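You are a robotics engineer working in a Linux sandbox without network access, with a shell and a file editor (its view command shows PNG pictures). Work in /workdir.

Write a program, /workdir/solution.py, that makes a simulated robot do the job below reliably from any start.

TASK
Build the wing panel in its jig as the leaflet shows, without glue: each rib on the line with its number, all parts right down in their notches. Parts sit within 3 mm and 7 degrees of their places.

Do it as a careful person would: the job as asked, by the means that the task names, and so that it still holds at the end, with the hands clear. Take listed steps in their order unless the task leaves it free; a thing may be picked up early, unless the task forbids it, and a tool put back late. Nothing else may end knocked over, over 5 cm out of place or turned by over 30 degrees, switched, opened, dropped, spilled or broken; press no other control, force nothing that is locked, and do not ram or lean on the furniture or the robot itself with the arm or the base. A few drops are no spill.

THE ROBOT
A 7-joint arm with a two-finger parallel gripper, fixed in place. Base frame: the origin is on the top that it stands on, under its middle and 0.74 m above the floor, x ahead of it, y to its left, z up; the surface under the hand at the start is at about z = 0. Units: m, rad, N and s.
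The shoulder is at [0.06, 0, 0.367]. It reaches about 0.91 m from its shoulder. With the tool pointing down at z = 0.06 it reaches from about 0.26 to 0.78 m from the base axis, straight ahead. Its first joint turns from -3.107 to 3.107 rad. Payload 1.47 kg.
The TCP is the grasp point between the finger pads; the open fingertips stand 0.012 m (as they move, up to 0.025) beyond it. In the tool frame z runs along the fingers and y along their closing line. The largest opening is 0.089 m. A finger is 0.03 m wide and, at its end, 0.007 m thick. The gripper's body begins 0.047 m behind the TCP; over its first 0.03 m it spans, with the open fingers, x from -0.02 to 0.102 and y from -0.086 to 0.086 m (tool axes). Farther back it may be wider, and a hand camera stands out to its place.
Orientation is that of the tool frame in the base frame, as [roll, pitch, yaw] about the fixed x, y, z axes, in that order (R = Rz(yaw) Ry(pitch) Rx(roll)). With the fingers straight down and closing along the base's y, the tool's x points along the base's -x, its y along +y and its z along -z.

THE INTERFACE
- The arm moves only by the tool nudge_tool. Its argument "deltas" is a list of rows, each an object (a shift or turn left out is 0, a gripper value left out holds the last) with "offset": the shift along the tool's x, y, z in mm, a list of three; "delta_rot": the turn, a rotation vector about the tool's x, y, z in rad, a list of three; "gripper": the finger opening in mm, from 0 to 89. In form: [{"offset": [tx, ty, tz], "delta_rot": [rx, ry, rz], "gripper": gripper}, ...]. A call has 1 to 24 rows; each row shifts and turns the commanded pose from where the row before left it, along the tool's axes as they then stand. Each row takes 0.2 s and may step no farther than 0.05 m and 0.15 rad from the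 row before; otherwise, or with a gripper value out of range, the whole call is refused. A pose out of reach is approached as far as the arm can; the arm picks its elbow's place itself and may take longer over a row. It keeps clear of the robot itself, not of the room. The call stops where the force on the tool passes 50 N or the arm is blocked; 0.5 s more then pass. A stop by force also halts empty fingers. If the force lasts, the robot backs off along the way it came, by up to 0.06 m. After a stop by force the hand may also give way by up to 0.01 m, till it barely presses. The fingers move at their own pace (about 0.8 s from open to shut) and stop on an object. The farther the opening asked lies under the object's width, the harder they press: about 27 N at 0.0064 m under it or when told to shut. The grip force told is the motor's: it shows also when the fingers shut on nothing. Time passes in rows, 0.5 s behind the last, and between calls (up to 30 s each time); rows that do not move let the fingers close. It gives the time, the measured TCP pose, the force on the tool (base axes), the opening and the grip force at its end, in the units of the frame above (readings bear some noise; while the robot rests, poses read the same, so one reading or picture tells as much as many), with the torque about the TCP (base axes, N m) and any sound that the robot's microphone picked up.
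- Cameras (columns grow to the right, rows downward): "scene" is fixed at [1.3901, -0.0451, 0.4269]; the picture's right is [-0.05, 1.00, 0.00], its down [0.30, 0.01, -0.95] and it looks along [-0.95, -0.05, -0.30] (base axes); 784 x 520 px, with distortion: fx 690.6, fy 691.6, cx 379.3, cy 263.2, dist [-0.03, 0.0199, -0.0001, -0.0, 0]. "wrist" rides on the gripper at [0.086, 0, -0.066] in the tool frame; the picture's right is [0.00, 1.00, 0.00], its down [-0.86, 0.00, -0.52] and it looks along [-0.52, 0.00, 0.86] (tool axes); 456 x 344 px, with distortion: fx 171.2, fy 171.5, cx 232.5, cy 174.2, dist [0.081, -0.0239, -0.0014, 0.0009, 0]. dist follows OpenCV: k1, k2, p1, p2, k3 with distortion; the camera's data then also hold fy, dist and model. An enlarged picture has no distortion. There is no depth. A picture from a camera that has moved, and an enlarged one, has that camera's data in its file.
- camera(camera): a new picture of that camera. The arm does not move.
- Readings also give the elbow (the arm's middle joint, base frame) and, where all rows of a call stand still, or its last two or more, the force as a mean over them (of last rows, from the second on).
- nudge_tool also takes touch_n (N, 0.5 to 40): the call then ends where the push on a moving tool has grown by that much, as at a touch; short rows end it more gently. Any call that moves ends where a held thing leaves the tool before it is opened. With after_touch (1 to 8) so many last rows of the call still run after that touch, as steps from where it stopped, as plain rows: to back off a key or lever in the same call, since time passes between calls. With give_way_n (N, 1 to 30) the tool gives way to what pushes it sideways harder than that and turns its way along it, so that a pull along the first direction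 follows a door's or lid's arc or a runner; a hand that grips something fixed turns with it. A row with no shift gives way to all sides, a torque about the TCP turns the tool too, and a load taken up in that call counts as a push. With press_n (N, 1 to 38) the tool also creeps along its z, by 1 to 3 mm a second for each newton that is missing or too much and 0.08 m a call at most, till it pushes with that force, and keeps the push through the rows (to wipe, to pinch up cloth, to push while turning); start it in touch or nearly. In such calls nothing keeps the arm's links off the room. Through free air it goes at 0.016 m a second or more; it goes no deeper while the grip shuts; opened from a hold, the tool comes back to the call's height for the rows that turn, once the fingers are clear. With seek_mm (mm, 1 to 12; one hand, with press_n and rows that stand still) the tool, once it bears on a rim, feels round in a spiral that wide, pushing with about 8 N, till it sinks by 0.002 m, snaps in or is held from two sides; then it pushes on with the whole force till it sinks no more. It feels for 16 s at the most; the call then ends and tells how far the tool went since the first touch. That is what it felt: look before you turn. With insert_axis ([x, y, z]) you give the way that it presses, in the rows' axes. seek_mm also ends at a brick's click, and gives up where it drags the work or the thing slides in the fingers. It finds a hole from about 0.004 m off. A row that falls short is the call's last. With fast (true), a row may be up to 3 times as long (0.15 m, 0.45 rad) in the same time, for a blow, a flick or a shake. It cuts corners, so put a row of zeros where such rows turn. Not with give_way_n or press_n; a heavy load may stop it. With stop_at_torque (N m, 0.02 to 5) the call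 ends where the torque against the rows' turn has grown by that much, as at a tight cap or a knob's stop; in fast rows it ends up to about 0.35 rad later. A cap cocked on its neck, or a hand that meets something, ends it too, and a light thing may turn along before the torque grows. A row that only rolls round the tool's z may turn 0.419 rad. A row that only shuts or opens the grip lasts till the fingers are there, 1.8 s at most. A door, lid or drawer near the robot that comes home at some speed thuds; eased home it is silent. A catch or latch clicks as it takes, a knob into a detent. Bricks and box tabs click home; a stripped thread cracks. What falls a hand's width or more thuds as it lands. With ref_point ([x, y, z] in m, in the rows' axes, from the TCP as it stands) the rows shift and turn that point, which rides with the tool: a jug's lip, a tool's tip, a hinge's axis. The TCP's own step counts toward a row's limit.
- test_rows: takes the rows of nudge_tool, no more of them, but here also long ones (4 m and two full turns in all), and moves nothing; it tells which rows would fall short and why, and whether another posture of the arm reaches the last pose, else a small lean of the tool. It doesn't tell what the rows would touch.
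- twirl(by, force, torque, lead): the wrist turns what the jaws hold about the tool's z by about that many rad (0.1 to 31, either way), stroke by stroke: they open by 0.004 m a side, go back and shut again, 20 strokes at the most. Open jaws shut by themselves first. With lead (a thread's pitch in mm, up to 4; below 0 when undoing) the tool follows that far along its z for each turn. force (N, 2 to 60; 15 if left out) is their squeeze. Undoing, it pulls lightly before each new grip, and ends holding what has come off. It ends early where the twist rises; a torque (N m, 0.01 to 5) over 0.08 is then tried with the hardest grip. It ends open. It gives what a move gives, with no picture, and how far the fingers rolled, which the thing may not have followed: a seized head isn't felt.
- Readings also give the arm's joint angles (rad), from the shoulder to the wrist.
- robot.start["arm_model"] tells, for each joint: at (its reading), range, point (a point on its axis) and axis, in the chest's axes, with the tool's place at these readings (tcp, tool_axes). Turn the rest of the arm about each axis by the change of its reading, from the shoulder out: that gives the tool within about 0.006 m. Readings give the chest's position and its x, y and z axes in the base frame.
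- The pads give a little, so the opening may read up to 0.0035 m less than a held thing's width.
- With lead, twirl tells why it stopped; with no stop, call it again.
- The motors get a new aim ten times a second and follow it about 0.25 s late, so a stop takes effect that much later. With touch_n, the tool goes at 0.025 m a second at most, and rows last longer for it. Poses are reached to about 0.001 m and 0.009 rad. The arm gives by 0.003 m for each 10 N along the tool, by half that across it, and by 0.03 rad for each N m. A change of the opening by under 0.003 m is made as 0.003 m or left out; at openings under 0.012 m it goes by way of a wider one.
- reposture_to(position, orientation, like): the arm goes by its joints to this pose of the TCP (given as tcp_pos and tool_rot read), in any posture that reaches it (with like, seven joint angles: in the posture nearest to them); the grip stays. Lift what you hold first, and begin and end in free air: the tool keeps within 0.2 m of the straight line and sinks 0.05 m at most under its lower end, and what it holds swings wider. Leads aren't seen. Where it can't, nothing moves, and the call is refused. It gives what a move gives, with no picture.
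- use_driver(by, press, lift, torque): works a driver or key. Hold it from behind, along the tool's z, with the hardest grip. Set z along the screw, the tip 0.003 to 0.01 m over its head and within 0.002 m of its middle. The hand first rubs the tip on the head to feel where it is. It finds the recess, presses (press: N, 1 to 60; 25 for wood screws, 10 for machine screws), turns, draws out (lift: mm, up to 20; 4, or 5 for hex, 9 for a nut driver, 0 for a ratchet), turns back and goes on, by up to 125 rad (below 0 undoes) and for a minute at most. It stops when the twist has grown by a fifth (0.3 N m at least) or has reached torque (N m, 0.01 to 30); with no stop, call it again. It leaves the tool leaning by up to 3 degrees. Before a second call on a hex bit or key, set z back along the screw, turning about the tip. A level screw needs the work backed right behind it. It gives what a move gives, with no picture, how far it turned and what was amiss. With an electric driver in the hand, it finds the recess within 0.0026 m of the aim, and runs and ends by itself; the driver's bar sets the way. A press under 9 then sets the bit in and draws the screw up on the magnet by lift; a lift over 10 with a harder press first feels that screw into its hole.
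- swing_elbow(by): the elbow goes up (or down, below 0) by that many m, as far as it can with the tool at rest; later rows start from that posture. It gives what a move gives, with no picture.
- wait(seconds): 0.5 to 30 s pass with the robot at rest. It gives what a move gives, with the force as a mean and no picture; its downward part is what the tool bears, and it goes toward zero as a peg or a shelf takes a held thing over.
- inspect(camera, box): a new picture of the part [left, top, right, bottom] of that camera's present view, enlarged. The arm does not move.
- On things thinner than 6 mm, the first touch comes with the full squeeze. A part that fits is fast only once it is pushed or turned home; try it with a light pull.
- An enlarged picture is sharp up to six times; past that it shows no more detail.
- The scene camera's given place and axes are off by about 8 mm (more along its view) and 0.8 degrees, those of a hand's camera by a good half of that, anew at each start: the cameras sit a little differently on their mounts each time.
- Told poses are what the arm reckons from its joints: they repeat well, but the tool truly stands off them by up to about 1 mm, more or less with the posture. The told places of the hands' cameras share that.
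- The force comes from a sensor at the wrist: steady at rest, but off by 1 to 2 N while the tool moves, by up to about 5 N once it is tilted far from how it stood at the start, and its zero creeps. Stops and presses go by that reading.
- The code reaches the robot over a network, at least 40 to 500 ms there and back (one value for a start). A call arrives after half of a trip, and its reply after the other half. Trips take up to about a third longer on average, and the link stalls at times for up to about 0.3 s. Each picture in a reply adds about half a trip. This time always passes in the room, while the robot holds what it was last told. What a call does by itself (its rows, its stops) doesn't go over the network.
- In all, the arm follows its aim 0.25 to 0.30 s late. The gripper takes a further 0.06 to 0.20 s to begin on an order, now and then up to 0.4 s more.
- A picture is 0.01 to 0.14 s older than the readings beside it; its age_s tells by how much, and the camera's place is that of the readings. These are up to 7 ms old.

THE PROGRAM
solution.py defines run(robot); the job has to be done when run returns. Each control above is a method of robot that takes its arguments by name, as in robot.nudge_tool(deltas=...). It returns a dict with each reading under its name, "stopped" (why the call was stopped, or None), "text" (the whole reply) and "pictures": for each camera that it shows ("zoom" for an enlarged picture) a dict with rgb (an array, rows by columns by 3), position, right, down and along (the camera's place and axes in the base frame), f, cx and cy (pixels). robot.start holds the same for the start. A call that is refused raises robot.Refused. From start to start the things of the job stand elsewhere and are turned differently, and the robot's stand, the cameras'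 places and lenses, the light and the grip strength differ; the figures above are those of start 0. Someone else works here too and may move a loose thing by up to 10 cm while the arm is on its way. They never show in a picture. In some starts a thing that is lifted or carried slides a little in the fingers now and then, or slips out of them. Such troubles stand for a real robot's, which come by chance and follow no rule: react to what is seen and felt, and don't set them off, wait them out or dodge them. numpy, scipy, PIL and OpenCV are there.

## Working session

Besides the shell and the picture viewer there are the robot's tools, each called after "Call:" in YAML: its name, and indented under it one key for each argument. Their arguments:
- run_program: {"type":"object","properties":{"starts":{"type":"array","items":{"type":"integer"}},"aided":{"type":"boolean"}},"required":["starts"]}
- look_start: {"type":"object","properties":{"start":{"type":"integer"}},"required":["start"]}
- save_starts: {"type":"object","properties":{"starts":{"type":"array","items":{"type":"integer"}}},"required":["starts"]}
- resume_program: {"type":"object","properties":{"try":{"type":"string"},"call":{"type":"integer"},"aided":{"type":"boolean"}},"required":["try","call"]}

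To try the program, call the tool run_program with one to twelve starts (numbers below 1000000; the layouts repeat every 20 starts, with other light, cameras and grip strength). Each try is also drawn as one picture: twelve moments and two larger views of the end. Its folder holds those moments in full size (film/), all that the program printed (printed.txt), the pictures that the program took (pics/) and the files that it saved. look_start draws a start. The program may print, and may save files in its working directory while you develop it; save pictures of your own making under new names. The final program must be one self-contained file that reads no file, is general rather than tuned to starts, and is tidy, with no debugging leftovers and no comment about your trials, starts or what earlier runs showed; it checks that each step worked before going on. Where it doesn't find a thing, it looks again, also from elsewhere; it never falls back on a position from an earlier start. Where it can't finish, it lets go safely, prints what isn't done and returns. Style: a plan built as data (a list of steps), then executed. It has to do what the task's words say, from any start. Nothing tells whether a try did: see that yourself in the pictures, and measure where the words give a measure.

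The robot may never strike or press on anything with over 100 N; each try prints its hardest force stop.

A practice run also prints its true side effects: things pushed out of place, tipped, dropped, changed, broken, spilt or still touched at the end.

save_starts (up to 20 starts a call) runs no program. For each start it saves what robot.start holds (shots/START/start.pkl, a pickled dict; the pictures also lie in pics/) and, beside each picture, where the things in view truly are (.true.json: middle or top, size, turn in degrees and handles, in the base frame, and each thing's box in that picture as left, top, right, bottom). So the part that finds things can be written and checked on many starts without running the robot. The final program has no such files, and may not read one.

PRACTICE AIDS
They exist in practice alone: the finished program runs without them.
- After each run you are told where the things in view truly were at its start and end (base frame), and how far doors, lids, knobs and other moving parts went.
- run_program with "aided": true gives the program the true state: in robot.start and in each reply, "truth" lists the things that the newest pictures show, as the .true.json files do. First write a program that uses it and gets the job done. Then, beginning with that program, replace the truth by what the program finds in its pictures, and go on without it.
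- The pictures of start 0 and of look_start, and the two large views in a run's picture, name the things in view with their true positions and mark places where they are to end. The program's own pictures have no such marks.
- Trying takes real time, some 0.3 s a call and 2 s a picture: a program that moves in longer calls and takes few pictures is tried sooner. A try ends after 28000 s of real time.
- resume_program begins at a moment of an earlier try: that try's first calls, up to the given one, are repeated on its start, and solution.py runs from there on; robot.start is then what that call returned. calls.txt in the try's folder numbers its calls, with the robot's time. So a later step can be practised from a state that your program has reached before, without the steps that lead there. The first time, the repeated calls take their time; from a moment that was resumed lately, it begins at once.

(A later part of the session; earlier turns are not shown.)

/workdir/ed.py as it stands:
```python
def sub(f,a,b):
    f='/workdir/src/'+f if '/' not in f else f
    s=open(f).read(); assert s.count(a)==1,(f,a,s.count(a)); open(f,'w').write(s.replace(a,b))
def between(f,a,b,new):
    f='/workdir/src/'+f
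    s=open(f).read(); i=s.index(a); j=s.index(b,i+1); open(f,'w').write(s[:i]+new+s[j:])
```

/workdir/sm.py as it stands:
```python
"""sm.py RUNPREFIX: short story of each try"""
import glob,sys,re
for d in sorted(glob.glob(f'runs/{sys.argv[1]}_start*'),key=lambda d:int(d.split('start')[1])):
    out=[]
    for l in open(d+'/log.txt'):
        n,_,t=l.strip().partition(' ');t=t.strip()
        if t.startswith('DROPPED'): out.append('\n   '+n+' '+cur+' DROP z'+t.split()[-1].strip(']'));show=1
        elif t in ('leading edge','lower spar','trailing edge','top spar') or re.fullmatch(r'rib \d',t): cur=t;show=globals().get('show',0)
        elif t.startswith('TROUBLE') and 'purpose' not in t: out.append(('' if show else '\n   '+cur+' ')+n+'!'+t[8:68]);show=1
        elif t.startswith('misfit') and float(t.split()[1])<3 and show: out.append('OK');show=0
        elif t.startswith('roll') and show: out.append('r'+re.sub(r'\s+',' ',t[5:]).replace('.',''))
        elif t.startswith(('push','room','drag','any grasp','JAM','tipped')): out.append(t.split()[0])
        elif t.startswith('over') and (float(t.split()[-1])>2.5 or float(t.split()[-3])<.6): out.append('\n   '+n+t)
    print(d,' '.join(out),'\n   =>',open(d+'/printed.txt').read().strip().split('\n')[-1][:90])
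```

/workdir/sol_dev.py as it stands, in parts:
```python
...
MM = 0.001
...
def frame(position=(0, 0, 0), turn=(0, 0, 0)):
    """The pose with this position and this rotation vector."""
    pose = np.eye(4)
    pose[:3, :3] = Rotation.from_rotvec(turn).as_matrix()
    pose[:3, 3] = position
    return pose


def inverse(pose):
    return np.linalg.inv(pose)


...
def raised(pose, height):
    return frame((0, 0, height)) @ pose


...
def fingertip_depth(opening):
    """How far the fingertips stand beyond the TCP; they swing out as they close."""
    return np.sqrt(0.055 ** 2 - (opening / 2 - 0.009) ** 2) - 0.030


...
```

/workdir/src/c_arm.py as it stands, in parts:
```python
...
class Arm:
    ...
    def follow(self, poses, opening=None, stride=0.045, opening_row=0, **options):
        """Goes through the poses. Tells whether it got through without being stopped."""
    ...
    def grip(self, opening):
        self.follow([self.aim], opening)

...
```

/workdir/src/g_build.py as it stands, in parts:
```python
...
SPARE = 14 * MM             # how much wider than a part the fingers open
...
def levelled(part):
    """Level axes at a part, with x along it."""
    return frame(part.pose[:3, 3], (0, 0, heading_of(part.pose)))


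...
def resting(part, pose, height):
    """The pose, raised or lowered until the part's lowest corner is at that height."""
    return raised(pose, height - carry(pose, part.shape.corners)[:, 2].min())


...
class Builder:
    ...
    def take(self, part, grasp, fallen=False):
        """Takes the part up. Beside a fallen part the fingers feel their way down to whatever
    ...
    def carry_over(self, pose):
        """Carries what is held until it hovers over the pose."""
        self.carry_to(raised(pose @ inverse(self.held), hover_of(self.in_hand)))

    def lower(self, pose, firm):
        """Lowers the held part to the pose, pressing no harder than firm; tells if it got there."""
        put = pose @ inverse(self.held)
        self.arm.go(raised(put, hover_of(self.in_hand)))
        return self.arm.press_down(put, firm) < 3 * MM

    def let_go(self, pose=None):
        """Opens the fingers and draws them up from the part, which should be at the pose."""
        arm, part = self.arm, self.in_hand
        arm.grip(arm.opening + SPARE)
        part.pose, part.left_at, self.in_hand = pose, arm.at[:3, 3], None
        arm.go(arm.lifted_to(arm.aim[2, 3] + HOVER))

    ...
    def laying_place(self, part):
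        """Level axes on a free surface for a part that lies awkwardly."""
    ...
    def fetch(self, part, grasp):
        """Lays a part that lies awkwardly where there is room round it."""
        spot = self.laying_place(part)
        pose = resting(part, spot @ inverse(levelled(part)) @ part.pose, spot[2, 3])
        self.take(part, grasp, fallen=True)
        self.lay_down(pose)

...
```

Call:
run_program:
  starts: [48,167,193,161,179,143,50,55]

```text
start 48: the program ran to its end; ended at 620 s after 466 calls; force stops 0; side effects: none; picture: runs/058_start48/film.png
truly, at the start (base frame, m): leading edge middle [0.631, -0.041, 0.019], turned 135.0 degrees; trailing edge middle [0.555, -0.117, 0.018], turned 135.0 degrees; spruce spar middle [0.606, -0.066, 0.016], turned 135.0 degrees; spruce spar middle [0.58, -0.092, 0.016], turned 135.0 degrees; wing rib middle [0.678, -0.388, 0.019], turned 136.0 degrees; wing rib middle [0.244, -0.025, 0.019], turned 131.0 degrees; wing rib middle [0.707, -0.408, 0.019], turned 136.0 degrees; wing rib middle [0.635, -0.334, 0.019], turned 136.0 degrees; wing rib middle [0.206, 0.032, 0.019], turned 131.0 degrees; wing rib middle [0.664, -0.354, 0.019], turned 136.0 degrees; wing rib middle [0.277, -0.042, 0.019], turned 131.0 degrees; wing rib middle [0.235, 0.012, 0.019], turned 131.0 degrees; stick rest middle [0.593, -0.079, 0.006], turned 135.0 degrees; leaflet middle [0.302, -0.36, 0.133], turned 134.0 degrees; rib holder middle [0.244, -0.003, 0.007], turned 131.0 degrees
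truly, at the end (base frame, m): leading edge middle [0.511, -0.147, 0.019], turned 135.0 degrees; trailing edge middle [0.414, -0.244, 0.018], turned 127.0 degrees; spruce spar middle [0.482, -0.177, 0.033], turned 135.0 degrees; spruce spar middle [0.481, -0.176, 0.016], turned 135.0 degrees; wing rib middle [0.56, -0.306, 0.025], turned 135.0 degrees; wing rib middle [0.532, -0.274, 0.025], turned 135.0 degrees; wing rib middle [0.505, -0.243, 0.025], turned 135.0 degrees; wing rib middle [0.477, -0.211, 0.025], turned 135.0 degrees; wing rib middle [0.449, -0.18, 0.025], turned 135.0 degrees; wing rib middle [0.422, -0.148, 0.025], turned 135.0 degrees; wing rib middle [0.394, -0.116, 0.025], turned 135.0 degrees; wing rib middle [0.366, -0.085, 0.025], turned 135.0 degrees; leaflet middle [0.302, -0.36, 0.133], turned 134.0 degrees; stick rest middle [0.593, -0.079, 0.006], turned 135.0 degrees; rib holder middle [0.246, -0.004, 0.007], turned 131.0 degrees; rib holder middle [0.68, -0.365, 0.007], turned 137.0 degrees
The wing panel is built.

start 167: the program ran to its end; ended at 1139 s after 832 calls; force stops 0; side effects: none; picture: runs/058_start167/film.png
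truly, at the start (base frame, m): leading edge middle [0.645, -0.037, 0.019], turned 136.0 degrees; trailing edge middle [0.569, -0.114, 0.018], turned 136.0 degrees; spruce spar middle [0.62, -0.063, 0.016], turned 136.0 degrees; spruce spar middle [0.594, -0.089, 0.016], turned 136.0 degrees; wing rib middle [0.682, -0.389, 0.019], turned 135.0 degrees; wing rib middle [0.257, 0.036, 0.019], turned 106.0 degrees; wing rib middle [0.71, -0.409, 0.019], turned 135.0 degrees; wing rib middle [0.64, -0.334, 0.019], turned 135.0 degrees; wing rib middle [0.247, 0.104, 0.019], turned 106.0 degrees; wing rib middle [0.668, -0.354, 0.019], turned 135.0 degrees; wing rib middle [0.281, 0.008, 0.019], turned 106.0 degrees; wing rib middle [0.265, 0.074, 0.019], turned 106.0 degrees; rib holder middle [0.267, 0.057, 0.007], turned 106.0 degrees; stick rest middle [0.607, -0.076, 0.006], turned 136.0 degrees
truly, at the end (base frame, m): leading edge middle [0.511, -0.146, 0.019], turned 135.0 degrees; trailing edge middle [0.414, -0.244, 0.018], turned 127.0 degrees; spruce spar middle [0.481, -0.177, 0.033], turned 135.0 degrees; spruce spar middle [0.481, -0.177, 0.016], turned 135.0 degrees; wing rib middle [0.559, -0.306, 0.025], turned 135.0 degrees; wing rib middle [0.532, -0.274, 0.025], turned 135.0 degrees; wing rib middle [0.504, -0.243, 0.025], turned 135.0 degrees; wing rib middle [0.477, -0.211, 0.025], turned 135.0 degrees; wing rib middle [0.449, -0.179, 0.025], turned 135.0 degrees; wing rib middle [0.421, -0.147, 0.025], turned 135.0 degrees; wing rib middle [0.394, -0.116, 0.025], turned 135.0 degrees; wing rib middle [0.366, -0.084, 0.025], turned 135.0 degrees; leaflet middle [0.282, -0.371, 0.133], turned 139.0 degrees; stick rest middle [0.607, -0.076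, 0.006], turned 136.0 degrees; rib holder middle [0.684, -0.366, 0.007], turned 136.0 degrees; rib holder middle [0.268, 0.054, 0.007], turned 106.0 degrees
Trying to seat the rib 1: stopped in row 5: the held thing left the tool; the commanded pose is now the measured one.
Trying to seat the rib 4: stopped in row 5: the held thing left the tool; the commanded pose is now the measured one.
Trying to seat the rib 4: the rib 4 does not come to sit right.
Trying to seat the rib 4: the rib 4 does not come to sit right.
Trying to seat the rib 4: stopped in row 5: the held thing left the tool; the commanded pose is now the measured one.
The wing panel is built.

start 193: the program ran to its end; ended at 657 s after 472 calls; force stops 0; side effects: none; picture: runs/058_start193/film.png
truly, at the start (base frame, m): leading edge middle [0.498, -0.226, 0.019], turned 120.0 degrees; trailing edge middle [0.476, -0.024, 0.018], turned 134.0 degrees; spruce spar middle [0.527, 0.026, 0.016], turned 134.0 degrees; spruce spar middle [0.502, 0.001, 0.016], turned 134.0 degrees; wing rib middle [0.682, -0.389, 0.019], turned 135.0 degrees; wing rib middle [0.264, 0.004, 0.019], turned 109.0 degrees; wing rib middle [0.71, -0.409, 0.019], turned 135.0 degrees; wing rib middle [0.64, -0.334, 0.019], turned 135.0 degrees; wing rib middle [0.25, 0.071, 0.019], turned 109.0 degrees; wing rib middle [0.668, -0.354, 0.019], turned 135.0 degrees; wing rib middle [0.289, -0.023, 0.019], turned 109.0 degrees; wing rib middle [0.269, 0.042, 0.019], turned 109.0 degrees; leaflet middle [0.318, -0.371, 0.133], turned 136.0 degrees; masking tape middle [-0.007, -0.233, 0.013], turned -45.0 degrees; glue bottle middle [0.439, -0.65, 0.088], turned 155.0 degrees
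truly, at the end (base frame, m): leading edge middle [0.512, -0.147, 0.019], turned 135.0 degrees; trailing edge middle [0.414, -0.244, 0.018], turned 127.0 degrees; spruce spar middle [0.481, -0.177, 0.033], turned 135.0 degrees; spruce spar middle [0.481, -0.177, 0.016], turned 135.0 degrees; wing rib middle [0.56, -0.307, 0.025], turned 135.0 degrees; wing rib middle [0.532, -0.275, 0.025], turned 135.0 degrees; wing rib middle [0.504, -0.243, 0.025], turned 135.0 degrees; wing rib middle [0.477, -0.212, 0.025], turned 135.0 degrees; wing rib middle [0.449, -0.18, 0.025], turned 135.0 degrees; wing rib middle [0.422, -0.148, 0.025], turned 135.0 degrees; wing rib middle [0.394, -0.116, 0.025], turned 135.0 degrees; wing rib middle [0.367, -0.084, 0.025], turned 135.0 degrees; leaflet middle [0.318, -0.371, 0.133], turned 136.0 degrees; rib holder middle [0.274, 0.02, 0.007], turned 109.0 degrees; rib holder middle [0.687, -0.368, 0.007], turned 135.0 degrees; stick rest middle [0.515, 0.013, 0.006], turned 134.0 degrees
Trying to seat the leading edge: the leading edge is no longer where it was.
The wing panel is built.

start 161: the program ran to its end; ended at 581 s after 436 calls; force stops 0; side effects: none; picture: runs/058_start161/film.png
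truly, at the start (base frame, m): leading edge middle [0.586, 0.026, 0.019], turned 135.0 degrees; trailing edge middle [0.51, -0.051, 0.018], turned 135.0 degrees; spruce spar middle [0.56, 0.001, 0.016], turned 135.0 degrees; spruce spar middle [0.535, -0.025, 0.016], turned 135.0 degrees; wing rib middle [0.659, -0.343, 0.019], turned 134.0 degrees; wing rib middle [0.212, 0.026, 0.019], turned 105.0 degrees; wing rib middle [0.686, -0.363, 0.019], turned 134.0 degrees; wing rib middle [0.618, -0.288, 0.019], turned 134.0 degrees; wing rib middle [0.202, 0.094, 0.019], turned 105.0 degrees; wing rib middle [0.646, -0.308, 0.019], turned 134.0 degrees; wing rib middle [0.235, -0.003, 0.019], turned 105.0 degrees; wing rib middle [0.22, 0.063, 0.019], turned 105.0 degrees; stick rest middle [0.548, -0.012, 0.006], turned 135.0 degrees; rib holder middle [0.222, 0.046, 0.007], turned 105.0 degrees
truly, at the end (base frame, m): leading edge middle [0.476, -0.111, 0.019], turned 135.0 degrees; trailing edge middle [0.379, -0.208, 0.018], turned 127.0 degrees; spruce spar middle [0.447, -0.141, 0.033], turned 135.0 degrees; spruce spar middle [0.446, -0.141, 0.016], turned 135.0 degrees; wing rib middle [0.524, -0.27, 0.025], turned 135.0 degrees; wing rib middle [0.497, -0.239, 0.025], turned 135.0 degrees; wing rib middle [0.469, -0.207, 0.025], turned 135.0 degrees; wing rib middle [0.442, -0.175, 0.025], turned 135.0 degrees; wing rib middle [0.414, -0.143, 0.025], turned 135.0 degrees; wing rib middle [0.386, -0.111, 0.025], turned 135.0 degrees; wing rib middle [0.359, -0.08, 0.025], turned 135.0 degrees; wing rib middle [0.331, -0.047, 0.025], turned 135.0 degrees; leaflet middle [0.225, -0.338, 0.133], turned 133.0 degrees; stick rest middle [0.548, -0.012,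 0.006], turned 135.0 degrees; rib holder middle [0.221, 0.048, 0.007], turned 105.0 degrees; rib holder middle [0.659, -0.317, 0.007], turned 134.0 degrees
The wing panel is built.

start 179: the program ran to its end; ended at 549 s after 438 calls; force stops 0; side effects: none; picture: runs/058_start179/film.png
truly, at the start (base frame, m): leading edge middle [0.613, -0.009, 0.019], turned 137.0 degrees; trailing edge middle [0.539, -0.088, 0.018], turned 137.0 degrees; spruce spar middle [0.588, -0.035, 0.016], turned 137.0 degrees; spruce spar middle [0.564, -0.061, 0.016], turned 137.0 degrees; wing rib middle [0.65, -0.348, 0.019], turned 138.0 degrees; wing rib middle [0.328, 0.106, 0.019], turned 125.0 degrees; wing rib middle [0.679, -0.367, 0.019], turned 138.0 degrees; wing rib middle [0.605, -0.296, 0.019], turned 138.0 degrees; wing rib middle [0.296, 0.167, 0.019], turned 125.0 degrees; wing rib middle [0.635, -0.315, 0.019], turned 138.0 degrees; wing rib middle [0.359, 0.086, 0.019], turned 125.0 degrees; wing rib middle [0.323, 0.144, 0.019], turned 125.0 degrees; stick rest middle [0.576, -0.048, 0.006], turned 137.0 degrees; rib holder middle [0.331, 0.128, 0.007], turned 125.0 degrees; leaflet middle [0.273, -0.341, 0.133], turned 132.0 degrees
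truly, at the end (base frame, m): leading edge middle [0.476, -0.111, 0.019], turned 135.0 degrees; trailing edge middle [0.379, -0.208, 0.018], turned 127.0 degrees; spruce spar middle [0.446, -0.141, 0.033], turned 135.0 degrees; spruce spar middle [0.446, -0.142, 0.016], turned 135.0 degrees; wing rib middle [0.524, -0.271, 0.025], turned 135.0 degrees; wing rib middle [0.496, -0.239, 0.025], turned 135.0 degrees; wing rib middle [0.469, -0.207, 0.025], turned 135.0 degrees; wing rib middle [0.441, -0.175, 0.025], turned 135.0 degrees; wing rib middle [0.414, -0.143, 0.025], turned 135.0 degrees; wing rib middle [0.386, -0.112, 0.025], turned 135.0 degrees; wing rib middle [0.359, -0.08, 0.025], turned 135.0 degrees; wing rib middle [0.331, -0.048, 0.025], turned 135.0 degrees; leaflet middle [0.273, -0.341, 0.133], turned 132.0 degrees; stick rest middle [0.576, -0.048, 0.006], turned 137.0 degrees; rib holder middle [0.65, -0.325, 0.007], turned 137.0 degrees; rib holder middle [0.332, 0.126, 0.007], turned 124.0 degrees
The wing panel is built.

start 143: the program ran to its end; ended at 578 s after 449 calls; force stops 0; side effects: none; picture: runs/058_start143/film.png
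truly, at the start (base frame, m): leading edge middle [0.419, -0.196, 0.019], turned -21.0 degrees; trailing edge middle [0.577, -0.135, 0.018], turned 138.0 degrees; spruce spar middle [0.625, -0.081, 0.016], turned 138.0 degrees; spruce spar middle [0.601, -0.108, 0.016], turned 138.0 degrees; wing rib middle [0.664, -0.4, 0.019], turned 140.0 degrees; wing rib middle [0.348, 0.056, 0.019], turned 139.0 degrees; wing rib middle [0.694, -0.418, 0.019], turned 140.0 degrees; wing rib middle [0.618, -0.35, 0.019], turned 140.0 degrees; wing rib middle [0.303, 0.107, 0.019], turned 139.0 degrees; wing rib middle [0.648, -0.367, 0.019], turned 140.0 degrees; wing rib middle [0.383, 0.045, 0.019], turned 139.0 degrees; wing rib middle [0.334, 0.091, 0.019], turned 139.0 degrees; leaflet middle [0.269, -0.391, 0.133], turned 125.0 degrees; rib holder middle [0.663, -0.375, 0.007], turned 140.0 degrees; stick rest middle [0.613, -0.095, 0.006], turned 138.0 degrees; glue bottle middle [0.439, -0.65, 0.088], turned 155.0 degrees
truly, at the end (base frame, m): leading edge middle [0.511, -0.146, 0.019], turned 135.0 degrees; trailing edge middle [0.414, -0.243, 0.018], turned 127.0 degrees; spruce spar middle [0.481, -0.177, 0.033], turned 135.0 degrees; spruce spar middle [0.481, -0.176, 0.016], turned 135.0 degrees; wing rib middle [0.559, -0.306, 0.025], turned 135.0 degrees; wing rib middle [0.532, -0.274, 0.025], turned 135.0 degrees; wing rib middle [0.504, -0.242, 0.025], turned 135.0 degrees; wing rib middle [0.477, -0.21, 0.025], turned 135.0 degrees; wing rib middle [0.449, -0.179, 0.025], turned 135.0 degrees; wing rib middle [0.421, -0.147, 0.025], turned 135.0 degrees; wing rib middle [0.393, -0.115, 0.025], turned 135.0 degrees; wing rib middle [0.366, -0.083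, 0.025], turned 135.0 degrees; leaflet middle [0.269, -0.391, 0.133], turned 125.0 degrees; stick rest middle [0.613, -0.095, 0.006], turned 138.0 degrees; rib holder middle [0.663, -0.376, 0.007], turned 140.0 degrees; rib holder middle [0.344, 0.08, 0.007], turned 139.0 degrees
The wing panel is built.

start 50: the program ran to its end; ended at 691 s after 506 calls; force stops 0; side effects: none; picture: runs/058_start50/film.png
truly, at the start (base frame, m): leading edge middle [0.625, -0.037, 0.019], turned 137.0 degrees; trailing edge middle [0.55, -0.116, 0.018], turned 137.0 degrees; spruce spar middle [0.6, -0.063, 0.016], turned 137.0 degrees; spruce spar middle [0.575, -0.09, 0.016], turned 137.0 degrees; wing rib middle [0.682, -0.389, 0.019], turned 135.0 degrees; wing rib middle [0.28, 0.042, 0.019], turned 132.0 degrees; wing rib middle [0.71, -0.409, 0.019], turned 135.0 degrees; wing rib middle [0.64, -0.334, 0.019], turned 135.0 degrees; wing rib middle [0.241, 0.099, 0.019], turned 132.0 degrees; wing rib middle [0.668, -0.354, 0.019], turned 135.0 degrees; wing rib middle [0.313, 0.027, 0.019], turned 132.0 degrees; wing rib middle [0.27, 0.079, 0.019], turned 132.0 degrees; leaflet middle [0.285, -0.38, 0.133], turned 128.0 degrees; glue bottle middle [0.439, -0.65, 0.088], turned 155.0 degrees
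truly, at the end (base frame, m): leading edge middle [0.512, -0.147, 0.019], turned 135.0 degrees; trailing edge middle [0.414, -0.244, 0.018], turned 127.0 degrees; spruce spar middle [0.482, -0.176, 0.033], turned 135.0 degrees; spruce spar middle [0.481, -0.176, 0.016], turned 135.0 degrees; wing rib middle [0.561, -0.306, 0.025], turned 135.0 degrees; wing rib middle [0.533, -0.274, 0.025], turned 135.0 degrees; wing rib middle [0.505, -0.242, 0.025], turned 135.0 degrees; wing rib middle [0.477, -0.211, 0.025], turned 135.0 degrees; wing rib middle [0.449, -0.179, 0.025], turned 135.0 degrees; wing rib middle [0.422, -0.148, 0.025], turned 135.0 degrees; wing rib middle [0.394, -0.116, 0.025], turned 135.0 degrees; wing rib middle [0.366, -0.084, 0.025], turned 135.0 degrees; leaflet middle [0.285, -0.38, 0.133], turned 128.0 degrees; stick rest middle [0.588, -0.077, 0.006], turned 137.0 degrees; rib holder middle [0.688, -0.37, 0.007], turned 137.0 degrees; rib holder middle [0.284, 0.061, 0.007], turned 133.0 degrees
Trying to seat the rib 1: stopped in row 5: the held thing left the tool; the commanded pose is now the measured one.
The wing panel is built.

start 55: the program ran to its end; ended at 682 s after 529 calls; force stops 0; side effects: none; picture: runs/058_start55/film.png
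truly, at the start (base frame, m): leading edge middle [0.667, -0.06, 0.019], turned 136.0 degrees; trailing edge middle [0.592, -0.138, 0.018], turned 136.0 degrees; spruce spar middle [0.642, -0.086, 0.016], turned 136.0 degrees; spruce spar middle [0.617, -0.112, 0.016], turned 136.0 degrees; wing rib middle [0.628, -0.438, 0.019], turned 141.0 degrees; wing rib middle [0.244, -0.005, 0.019], turned 102.0 degrees; wing rib middle [0.658, -0.455, 0.019], turned 141.0 degrees; wing rib middle [0.581, -0.388, 0.019], turned 141.0 degrees; wing rib middle [0.239, 0.064, 0.019], turned 102.0 degrees; wing rib middle [0.611, -0.405, 0.019], turned 141.0 degrees; wing rib middle [0.266, -0.035, 0.019], turned 102.0 degrees; wing rib middle [0.255, 0.032, 0.019], turned 102.0 degrees; stick rest middle [0.63, -0.099, 0.006], turned 136.0 degrees; leaflet middle [0.29, -0.376, 0.133], turned 131.0 degrees; rib holder middle [0.256, 0.015, 0.007], turned 102.0 degrees; rib holder middle [0.627, -0.413, 0.007], turned 141.0 degrees
truly, at the end (base frame, m): leading edge middle [0.512, -0.147, 0.019], turned 135.0 degrees; trailing edge middle [0.414, -0.244, 0.018], turned 127.0 degrees; spruce spar middle [0.481, -0.177, 0.033], turned 135.0 degrees; spruce spar middle [0.481, -0.177, 0.016], turned 135.0 degrees; wing rib middle [0.56, -0.307, 0.025], turned 135.0 degrees; wing rib middle [0.532, -0.275, 0.025], turned 135.0 degrees; wing rib middle [0.505, -0.243, 0.025], turned 135.0 degrees; wing rib middle [0.477, -0.211, 0.025], turned 135.0 degrees; wing rib middle [0.449, -0.18, 0.025], turned 135.0 degrees; wing rib middle [0.422, -0.148, 0.025], turned 135.0 degrees; wing rib middle [0.394, -0.116, 0.025], turned 135.0 degrees; wing rib middle [0.366, -0.085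, 0.025], turned 135.0 degrees; leaflet middle [0.29, -0.376, 0.133], turned 131.0 degrees; rib holder middle [0.629, -0.415, 0.007], turned 142.0 degrees; stick rest middle [0.63, -0.099, 0.006], turned 136.0 degrees; rib holder middle [0.256, 0.012, 0.007], turned 103.0 degrees
Trying to seat the leading edge: stopped in row 3: the held thing left the tool; the commanded pose is now the measured one.
Trying to seat the leading edge: stopped in row 4: the held thing left the tool; the commanded pose is now the measured one.
The wing panel is built.
```

```bash
cd /workdir; python3 sm.py 058 | cut -c1-900 | grep -v "=> The wing"; grep -h " load" runs/058*/log.txt | awk '{print $3}' | sort -n | uniq -c | awk '{printf "%s:%s ",$2,$1}'
```

```text
runs/058_start48 JAM 
runs/058_start50 
   rib 1 [175]!stopped in row 5: the held thing left the tool; the commande r0 [-294 9 7] OK JAM 
runs/058_start55 JAM 
   leading edge [86]!stopped in row 3: the held thing left the tool; the commande r91 [ 0 -44 7] [106]!stopped in row 4: the held thing left the tool; the commande r91 [ -0 -43 7] r-2 [-4 47 7] OK 
runs/058_start143 JAM 
runs/058_start161  
runs/058_start167 
   rib 1 [183]!stopped in row 5: the held thing left the tool; the commande r-1 [-293 8 7] OK 
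   rib 4 [276]!stopped in row 5: the held thing left the tool; the commande r114 [-196 -0 -5] any r180 [ 208 -170 -1] any r180 [ 219 -172 -1] any r180 [ 220 -175 -1] any r180 [ 221 -173 -1] any r180 [ 220 -174 -1] any [436]!the rib 4 does not come to sit right r180 [ 222 -176 -1] any r180 [ 222 -174 -1] any r180 [ 220 -175 -1] any r180 [ 220 -172 -1] any r180 [ 220 -173 -1] any r180 [ 220 -172 -1] any [589]!the rib 4 does not come to sit right r180 [ 219 -171 -2] any [606]!stopped in row 5: the held thing left the tool; the commande r91 [ 219 -158 -10] tipped r0 [ 223 -176 0] OK 
runs/058_start179  
runs/058_start193 
   leading edge [69]!the leading edge is no longer where it was r0 [-51 54 7] OK 
-0.5:1 -0.3:1 -0.2:3 -0.1:9 0.0:17 0.1:27 0.2:29 0.3:13 0.4:6 0.5:3 0.6:2 
```

```bash
cd /workdir && python3 - <<'E'
from ed import *
between('g_build.py',"    def fetch(self, part, grasp):","    def way_out",'''    def fetch(self, part, grasp):
        """Lays a part that lies awkwardly where there is room round it. A rib that would be left
        standing on its head is pushed over."""
        arm, spot = self.arm, self.laying_place(part)
        pose = resting(part, spot @ inverse(levelled(part)) @ part.pose, spot[2, 3])
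        self.take(part, grasp, fallen=True)
        self.carry_over(pose)
        self.lower(pose, 4)
        if part.is_rib and pose[2, 2] < 0 and arm.opening < 8 * MM:
            arm.grip(arm.opening + SPARE)
            over = raised(arm.aim, 13 * MM - (arm.aim[2, 3] - fingertip_depth(0)))
            arm.follow([over, frame(0.02 * spot[:3, 1]) @ over], stride=0.005, touch_n=5)
            pose = None
        self.let_go(pose)

''')
E
for s in 48 50 55 143; do echo "== $s"; grep -v "   |\|    ~" runs/058_start$s/log.txt | grep -B7 -A5 JAM | grep -v "load\|hover" | sed 's/  */ /g' | cut -c1-100; done
```

```text
== 48
[291] in hand 0.86 0 0 [ 0.3 0. -0.2 0. -3.4 0. ]
[293] ease [0.6 0.4 7.9] [-1.2 0.3 1.7]
[294] ease [0.5 0.3 7.7] [-0.8 0.1 4.5]
[295] ease [0.5 0.1 7.5] [-2.5 0.7 9.5]
[296] ease [ 0.5 -0.1 7.1] [-4.6 1.6 15.1]
[299] in hand 0.86 0 0 [ 0.3 0. -0.3 0. -8.1 0. ]
[299] JAM
[303] in hand 0.87 0 0 [ 0.3 0. 0.3 -0. 1.1 0. ]
[305] ease [-0.9 -0.7 0.7] [-0.1 0.7 0.1]
[306] ease [-0.9 -0.9 -0.1] [-1.4 0.8 3.2]
[314] refit rib 5 [0.96 0.98 1. ] [-1.2 -0.2 -0.3 4.7 -2.2 3.1]
[314] misfit 1.5
== 50
[379] ease [ 0.3 0.3 10.7] [-0.6 0.5 0.4]
[380] ease [ 0.5 0.7 10.2] [-1.3 1.1 3.6]
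[381] ease [0.5 1. 9. ] [-1.9 1.3 5.9]
[382] ease [0.6 1.1 7.2] [-1.1 0.8 6.2]
[383] ease [0.4 1.2 6.7] [-3.8 0.9 11.8]
[384] ease [0.1 1.1 5.4] [-3.2 0.6 13.4]
[387] in hand 0.72 0 0 [ 0.1 0. 1.4 -0. -20.9 0. ]
[387] JAM
[391] in hand 0.8 0 0 [ 0.6 0. 0.1 -0. -1.8 0. ]
[393] ease [ 0.4 0.3 10. ] [-0.4 0.1 -0.1]
[394] ease [0.5 0.8 8.7] [-0.7 1.1 1.4]
[395] ease [0.7 0.8 8.3] [-1.1 3.2 5.7]
[396] ease [-0.7 0.6 4.2] [ 0.1 -0.1 0. ]
== 55
[70] grasp [0.002 0. 3.142 0. 0. ]
[75] shut 0.0128 [ 0.9 0.3 -1. 0.3 -4.7 1.3] [0.1 0. 0. ]
[80] in hand 0.93 0 0 [ 0.1 0. -0.2 0. 1.8 0. ]
[82] ease [ 1.7 -1.8 12.2] [ 2.7 -0.4 1.4]
[85] in hand 0.35 0.3 18 [ 0. -0. 0. 0. 0. 0.]
[85] JAM
[86] TROUBLE stopped in row 3: the held thing left the tool; the commanded pose is now the measured 
[87] leading edge
[95] identify [ 0.511 -0.147 0.018] leading edge 0.84
[95] misfit 14.8
[95] roll 91 [ 0. -44. 7.]
== 143
[326] in hand 0.79 0 0 [ 0.3 0. -0.3 -0. -2.2 0. ]
[328] ease [0.6 0.1 7.9] [-0.4 -0.5 1.4]
[329] ease [ 0.8 -0. 7.6] [-1.5 -0.3 5.5]
[330] ease [ 0.9 -0.1 7.4] [-1.7 -0.5 10.7]
[331] ease [ 1. -0.3 6. ] [-2.7 -0.8 13.6]
[334] in hand 0.71 0 0 [ 0.4 0. 1.3 -0. -41.4 0. ]
[334] JAM
[338] in hand 0.76 0 0 [-0.1 -0. -0.1 -0. -0.1 0. ]
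[340] ease [-0. -0.3 5.5] [ 0.5 -0.2 -0.3]
[341] ease [-0. -0.1 4.1] [ 0.3 -1.4 0.4]
[342] ease [-0.1 -0. 2. ] [ 0.2 -0.9 0.4]
[343] ease [ 0.2 -0.3 -0.2] [ 0.1 -0.6 0.4]
```

```bash
cd /workdir && cat mk.sh && wc -l src/*.py && sh mk.sh && ls runs | tail -12 && cat src/dev_log.py
```

```text
cd /workdir; cat src/[a-z]_*.py src/dev_log.py > solution.py; python3 -c "import solution"
  256 src/a_geom.py
  261 src/b_vision.py
  169 src/c_arm.py
   34 src/d_cal.py
   32 src/dev_collect.py
   28 src/dev_drop.py
   48 src/dev_log.py
  150 src/e_find.py
  251 src/f_bench.py
  642 src/g_build.py
 1871 total
050_start53
050_start55
056_start45
057_start46
058_start143
058_start161
058_start167
058_start179
058_start193
058_start48
058_start50
058_start55


# ---- development only
import pickle, time
_SHOTS=[];_TRUTH={};_ELB=[];_TEXT=[];_ROBOT=[None];_N=[0]
def log(*a):
    _TEXT.append('[%d] '%_N[0]+' '.join(str(x) for x in a))
_shoot=Arm.shoot
def shoot(self,camera,points=None):
    s=_shoot(self,camera,points)
    _SHOTS.append((_N[0],camera.name,dict(position=s.told[:3,3],right=s.told[:3,0],down=s.told[:3,1],along=s.told[:3,2],f=s.f,cx=s.centre[0],cy=s.centre[1]),self.at,self.opening))
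    return s
Arm.shoot=shoot
class _Robot:
    def __init__(s,r): s.r=r;s.start=r.start;s.Refused=r.Refused
    def __getattr__(s,n):
        def call(**k):
            _N[0]+=1
            rep=getattr(s.r,n)(**k)
            if rep.get('truth'): _TRUTH[_N[0]]=rep['truth']
            extra=[l for l in str(rep.get('text','')).split('\n') if 'sound' in l.lower() or 'hear' in l.lower()]
            if 'elbow' in rep: _ELB.append((_N[0],*rep['tcp_pos'],*rep['elbow'],*rep['joint angles'],*rep['wrist_force'],rep['opening'],rep['time_s']))
            if rep.get('stopped') or extra: log('    ~',n,rep.get('stopped'),extra)
            return rep
        return call
_run=run
_B=[]
_init=Builder.__init__
def _new(self,robot): _init(self,robot);_B.append(self)
Builder.__init__=_new
_FIRST={}
_install=Builder.install
def _inst(self,part):
    try: return _install(self,part)
    finally:
        for p in self.parts:
            if p.pose is not None and not p.done: _FIRST.setdefault(p.name,p.pose)
Builder.install=_inst
def run(robot):
    np.set_printoptions(suppress=True,linewidth=200)
    try: _run(_Robot(robot))
    except Exception as e:
        import traceback;log(traceback.format_exc());print('EXC',repr(e))
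    finally:
        b=_B[0]
        open('log.txt','w').write('\n'.join(_TEXT)+'\n')
        pickle.dump(dict(first={p.name:_FIRST.get(p.name) for p in b.parts},truth=_TRUTH,shots=_SHOTS,elb=_ELB,jig=b.bench.jig,cams={c.name:(c.mount,c.gains,{k:v for k,v in c.lens.items()}) for c in (b.arm.wrist,b.arm.scene)},parts={p.name:p.pose for p in b.parts}),open('log.pkl','wb'))
PATIENCE=1600
```

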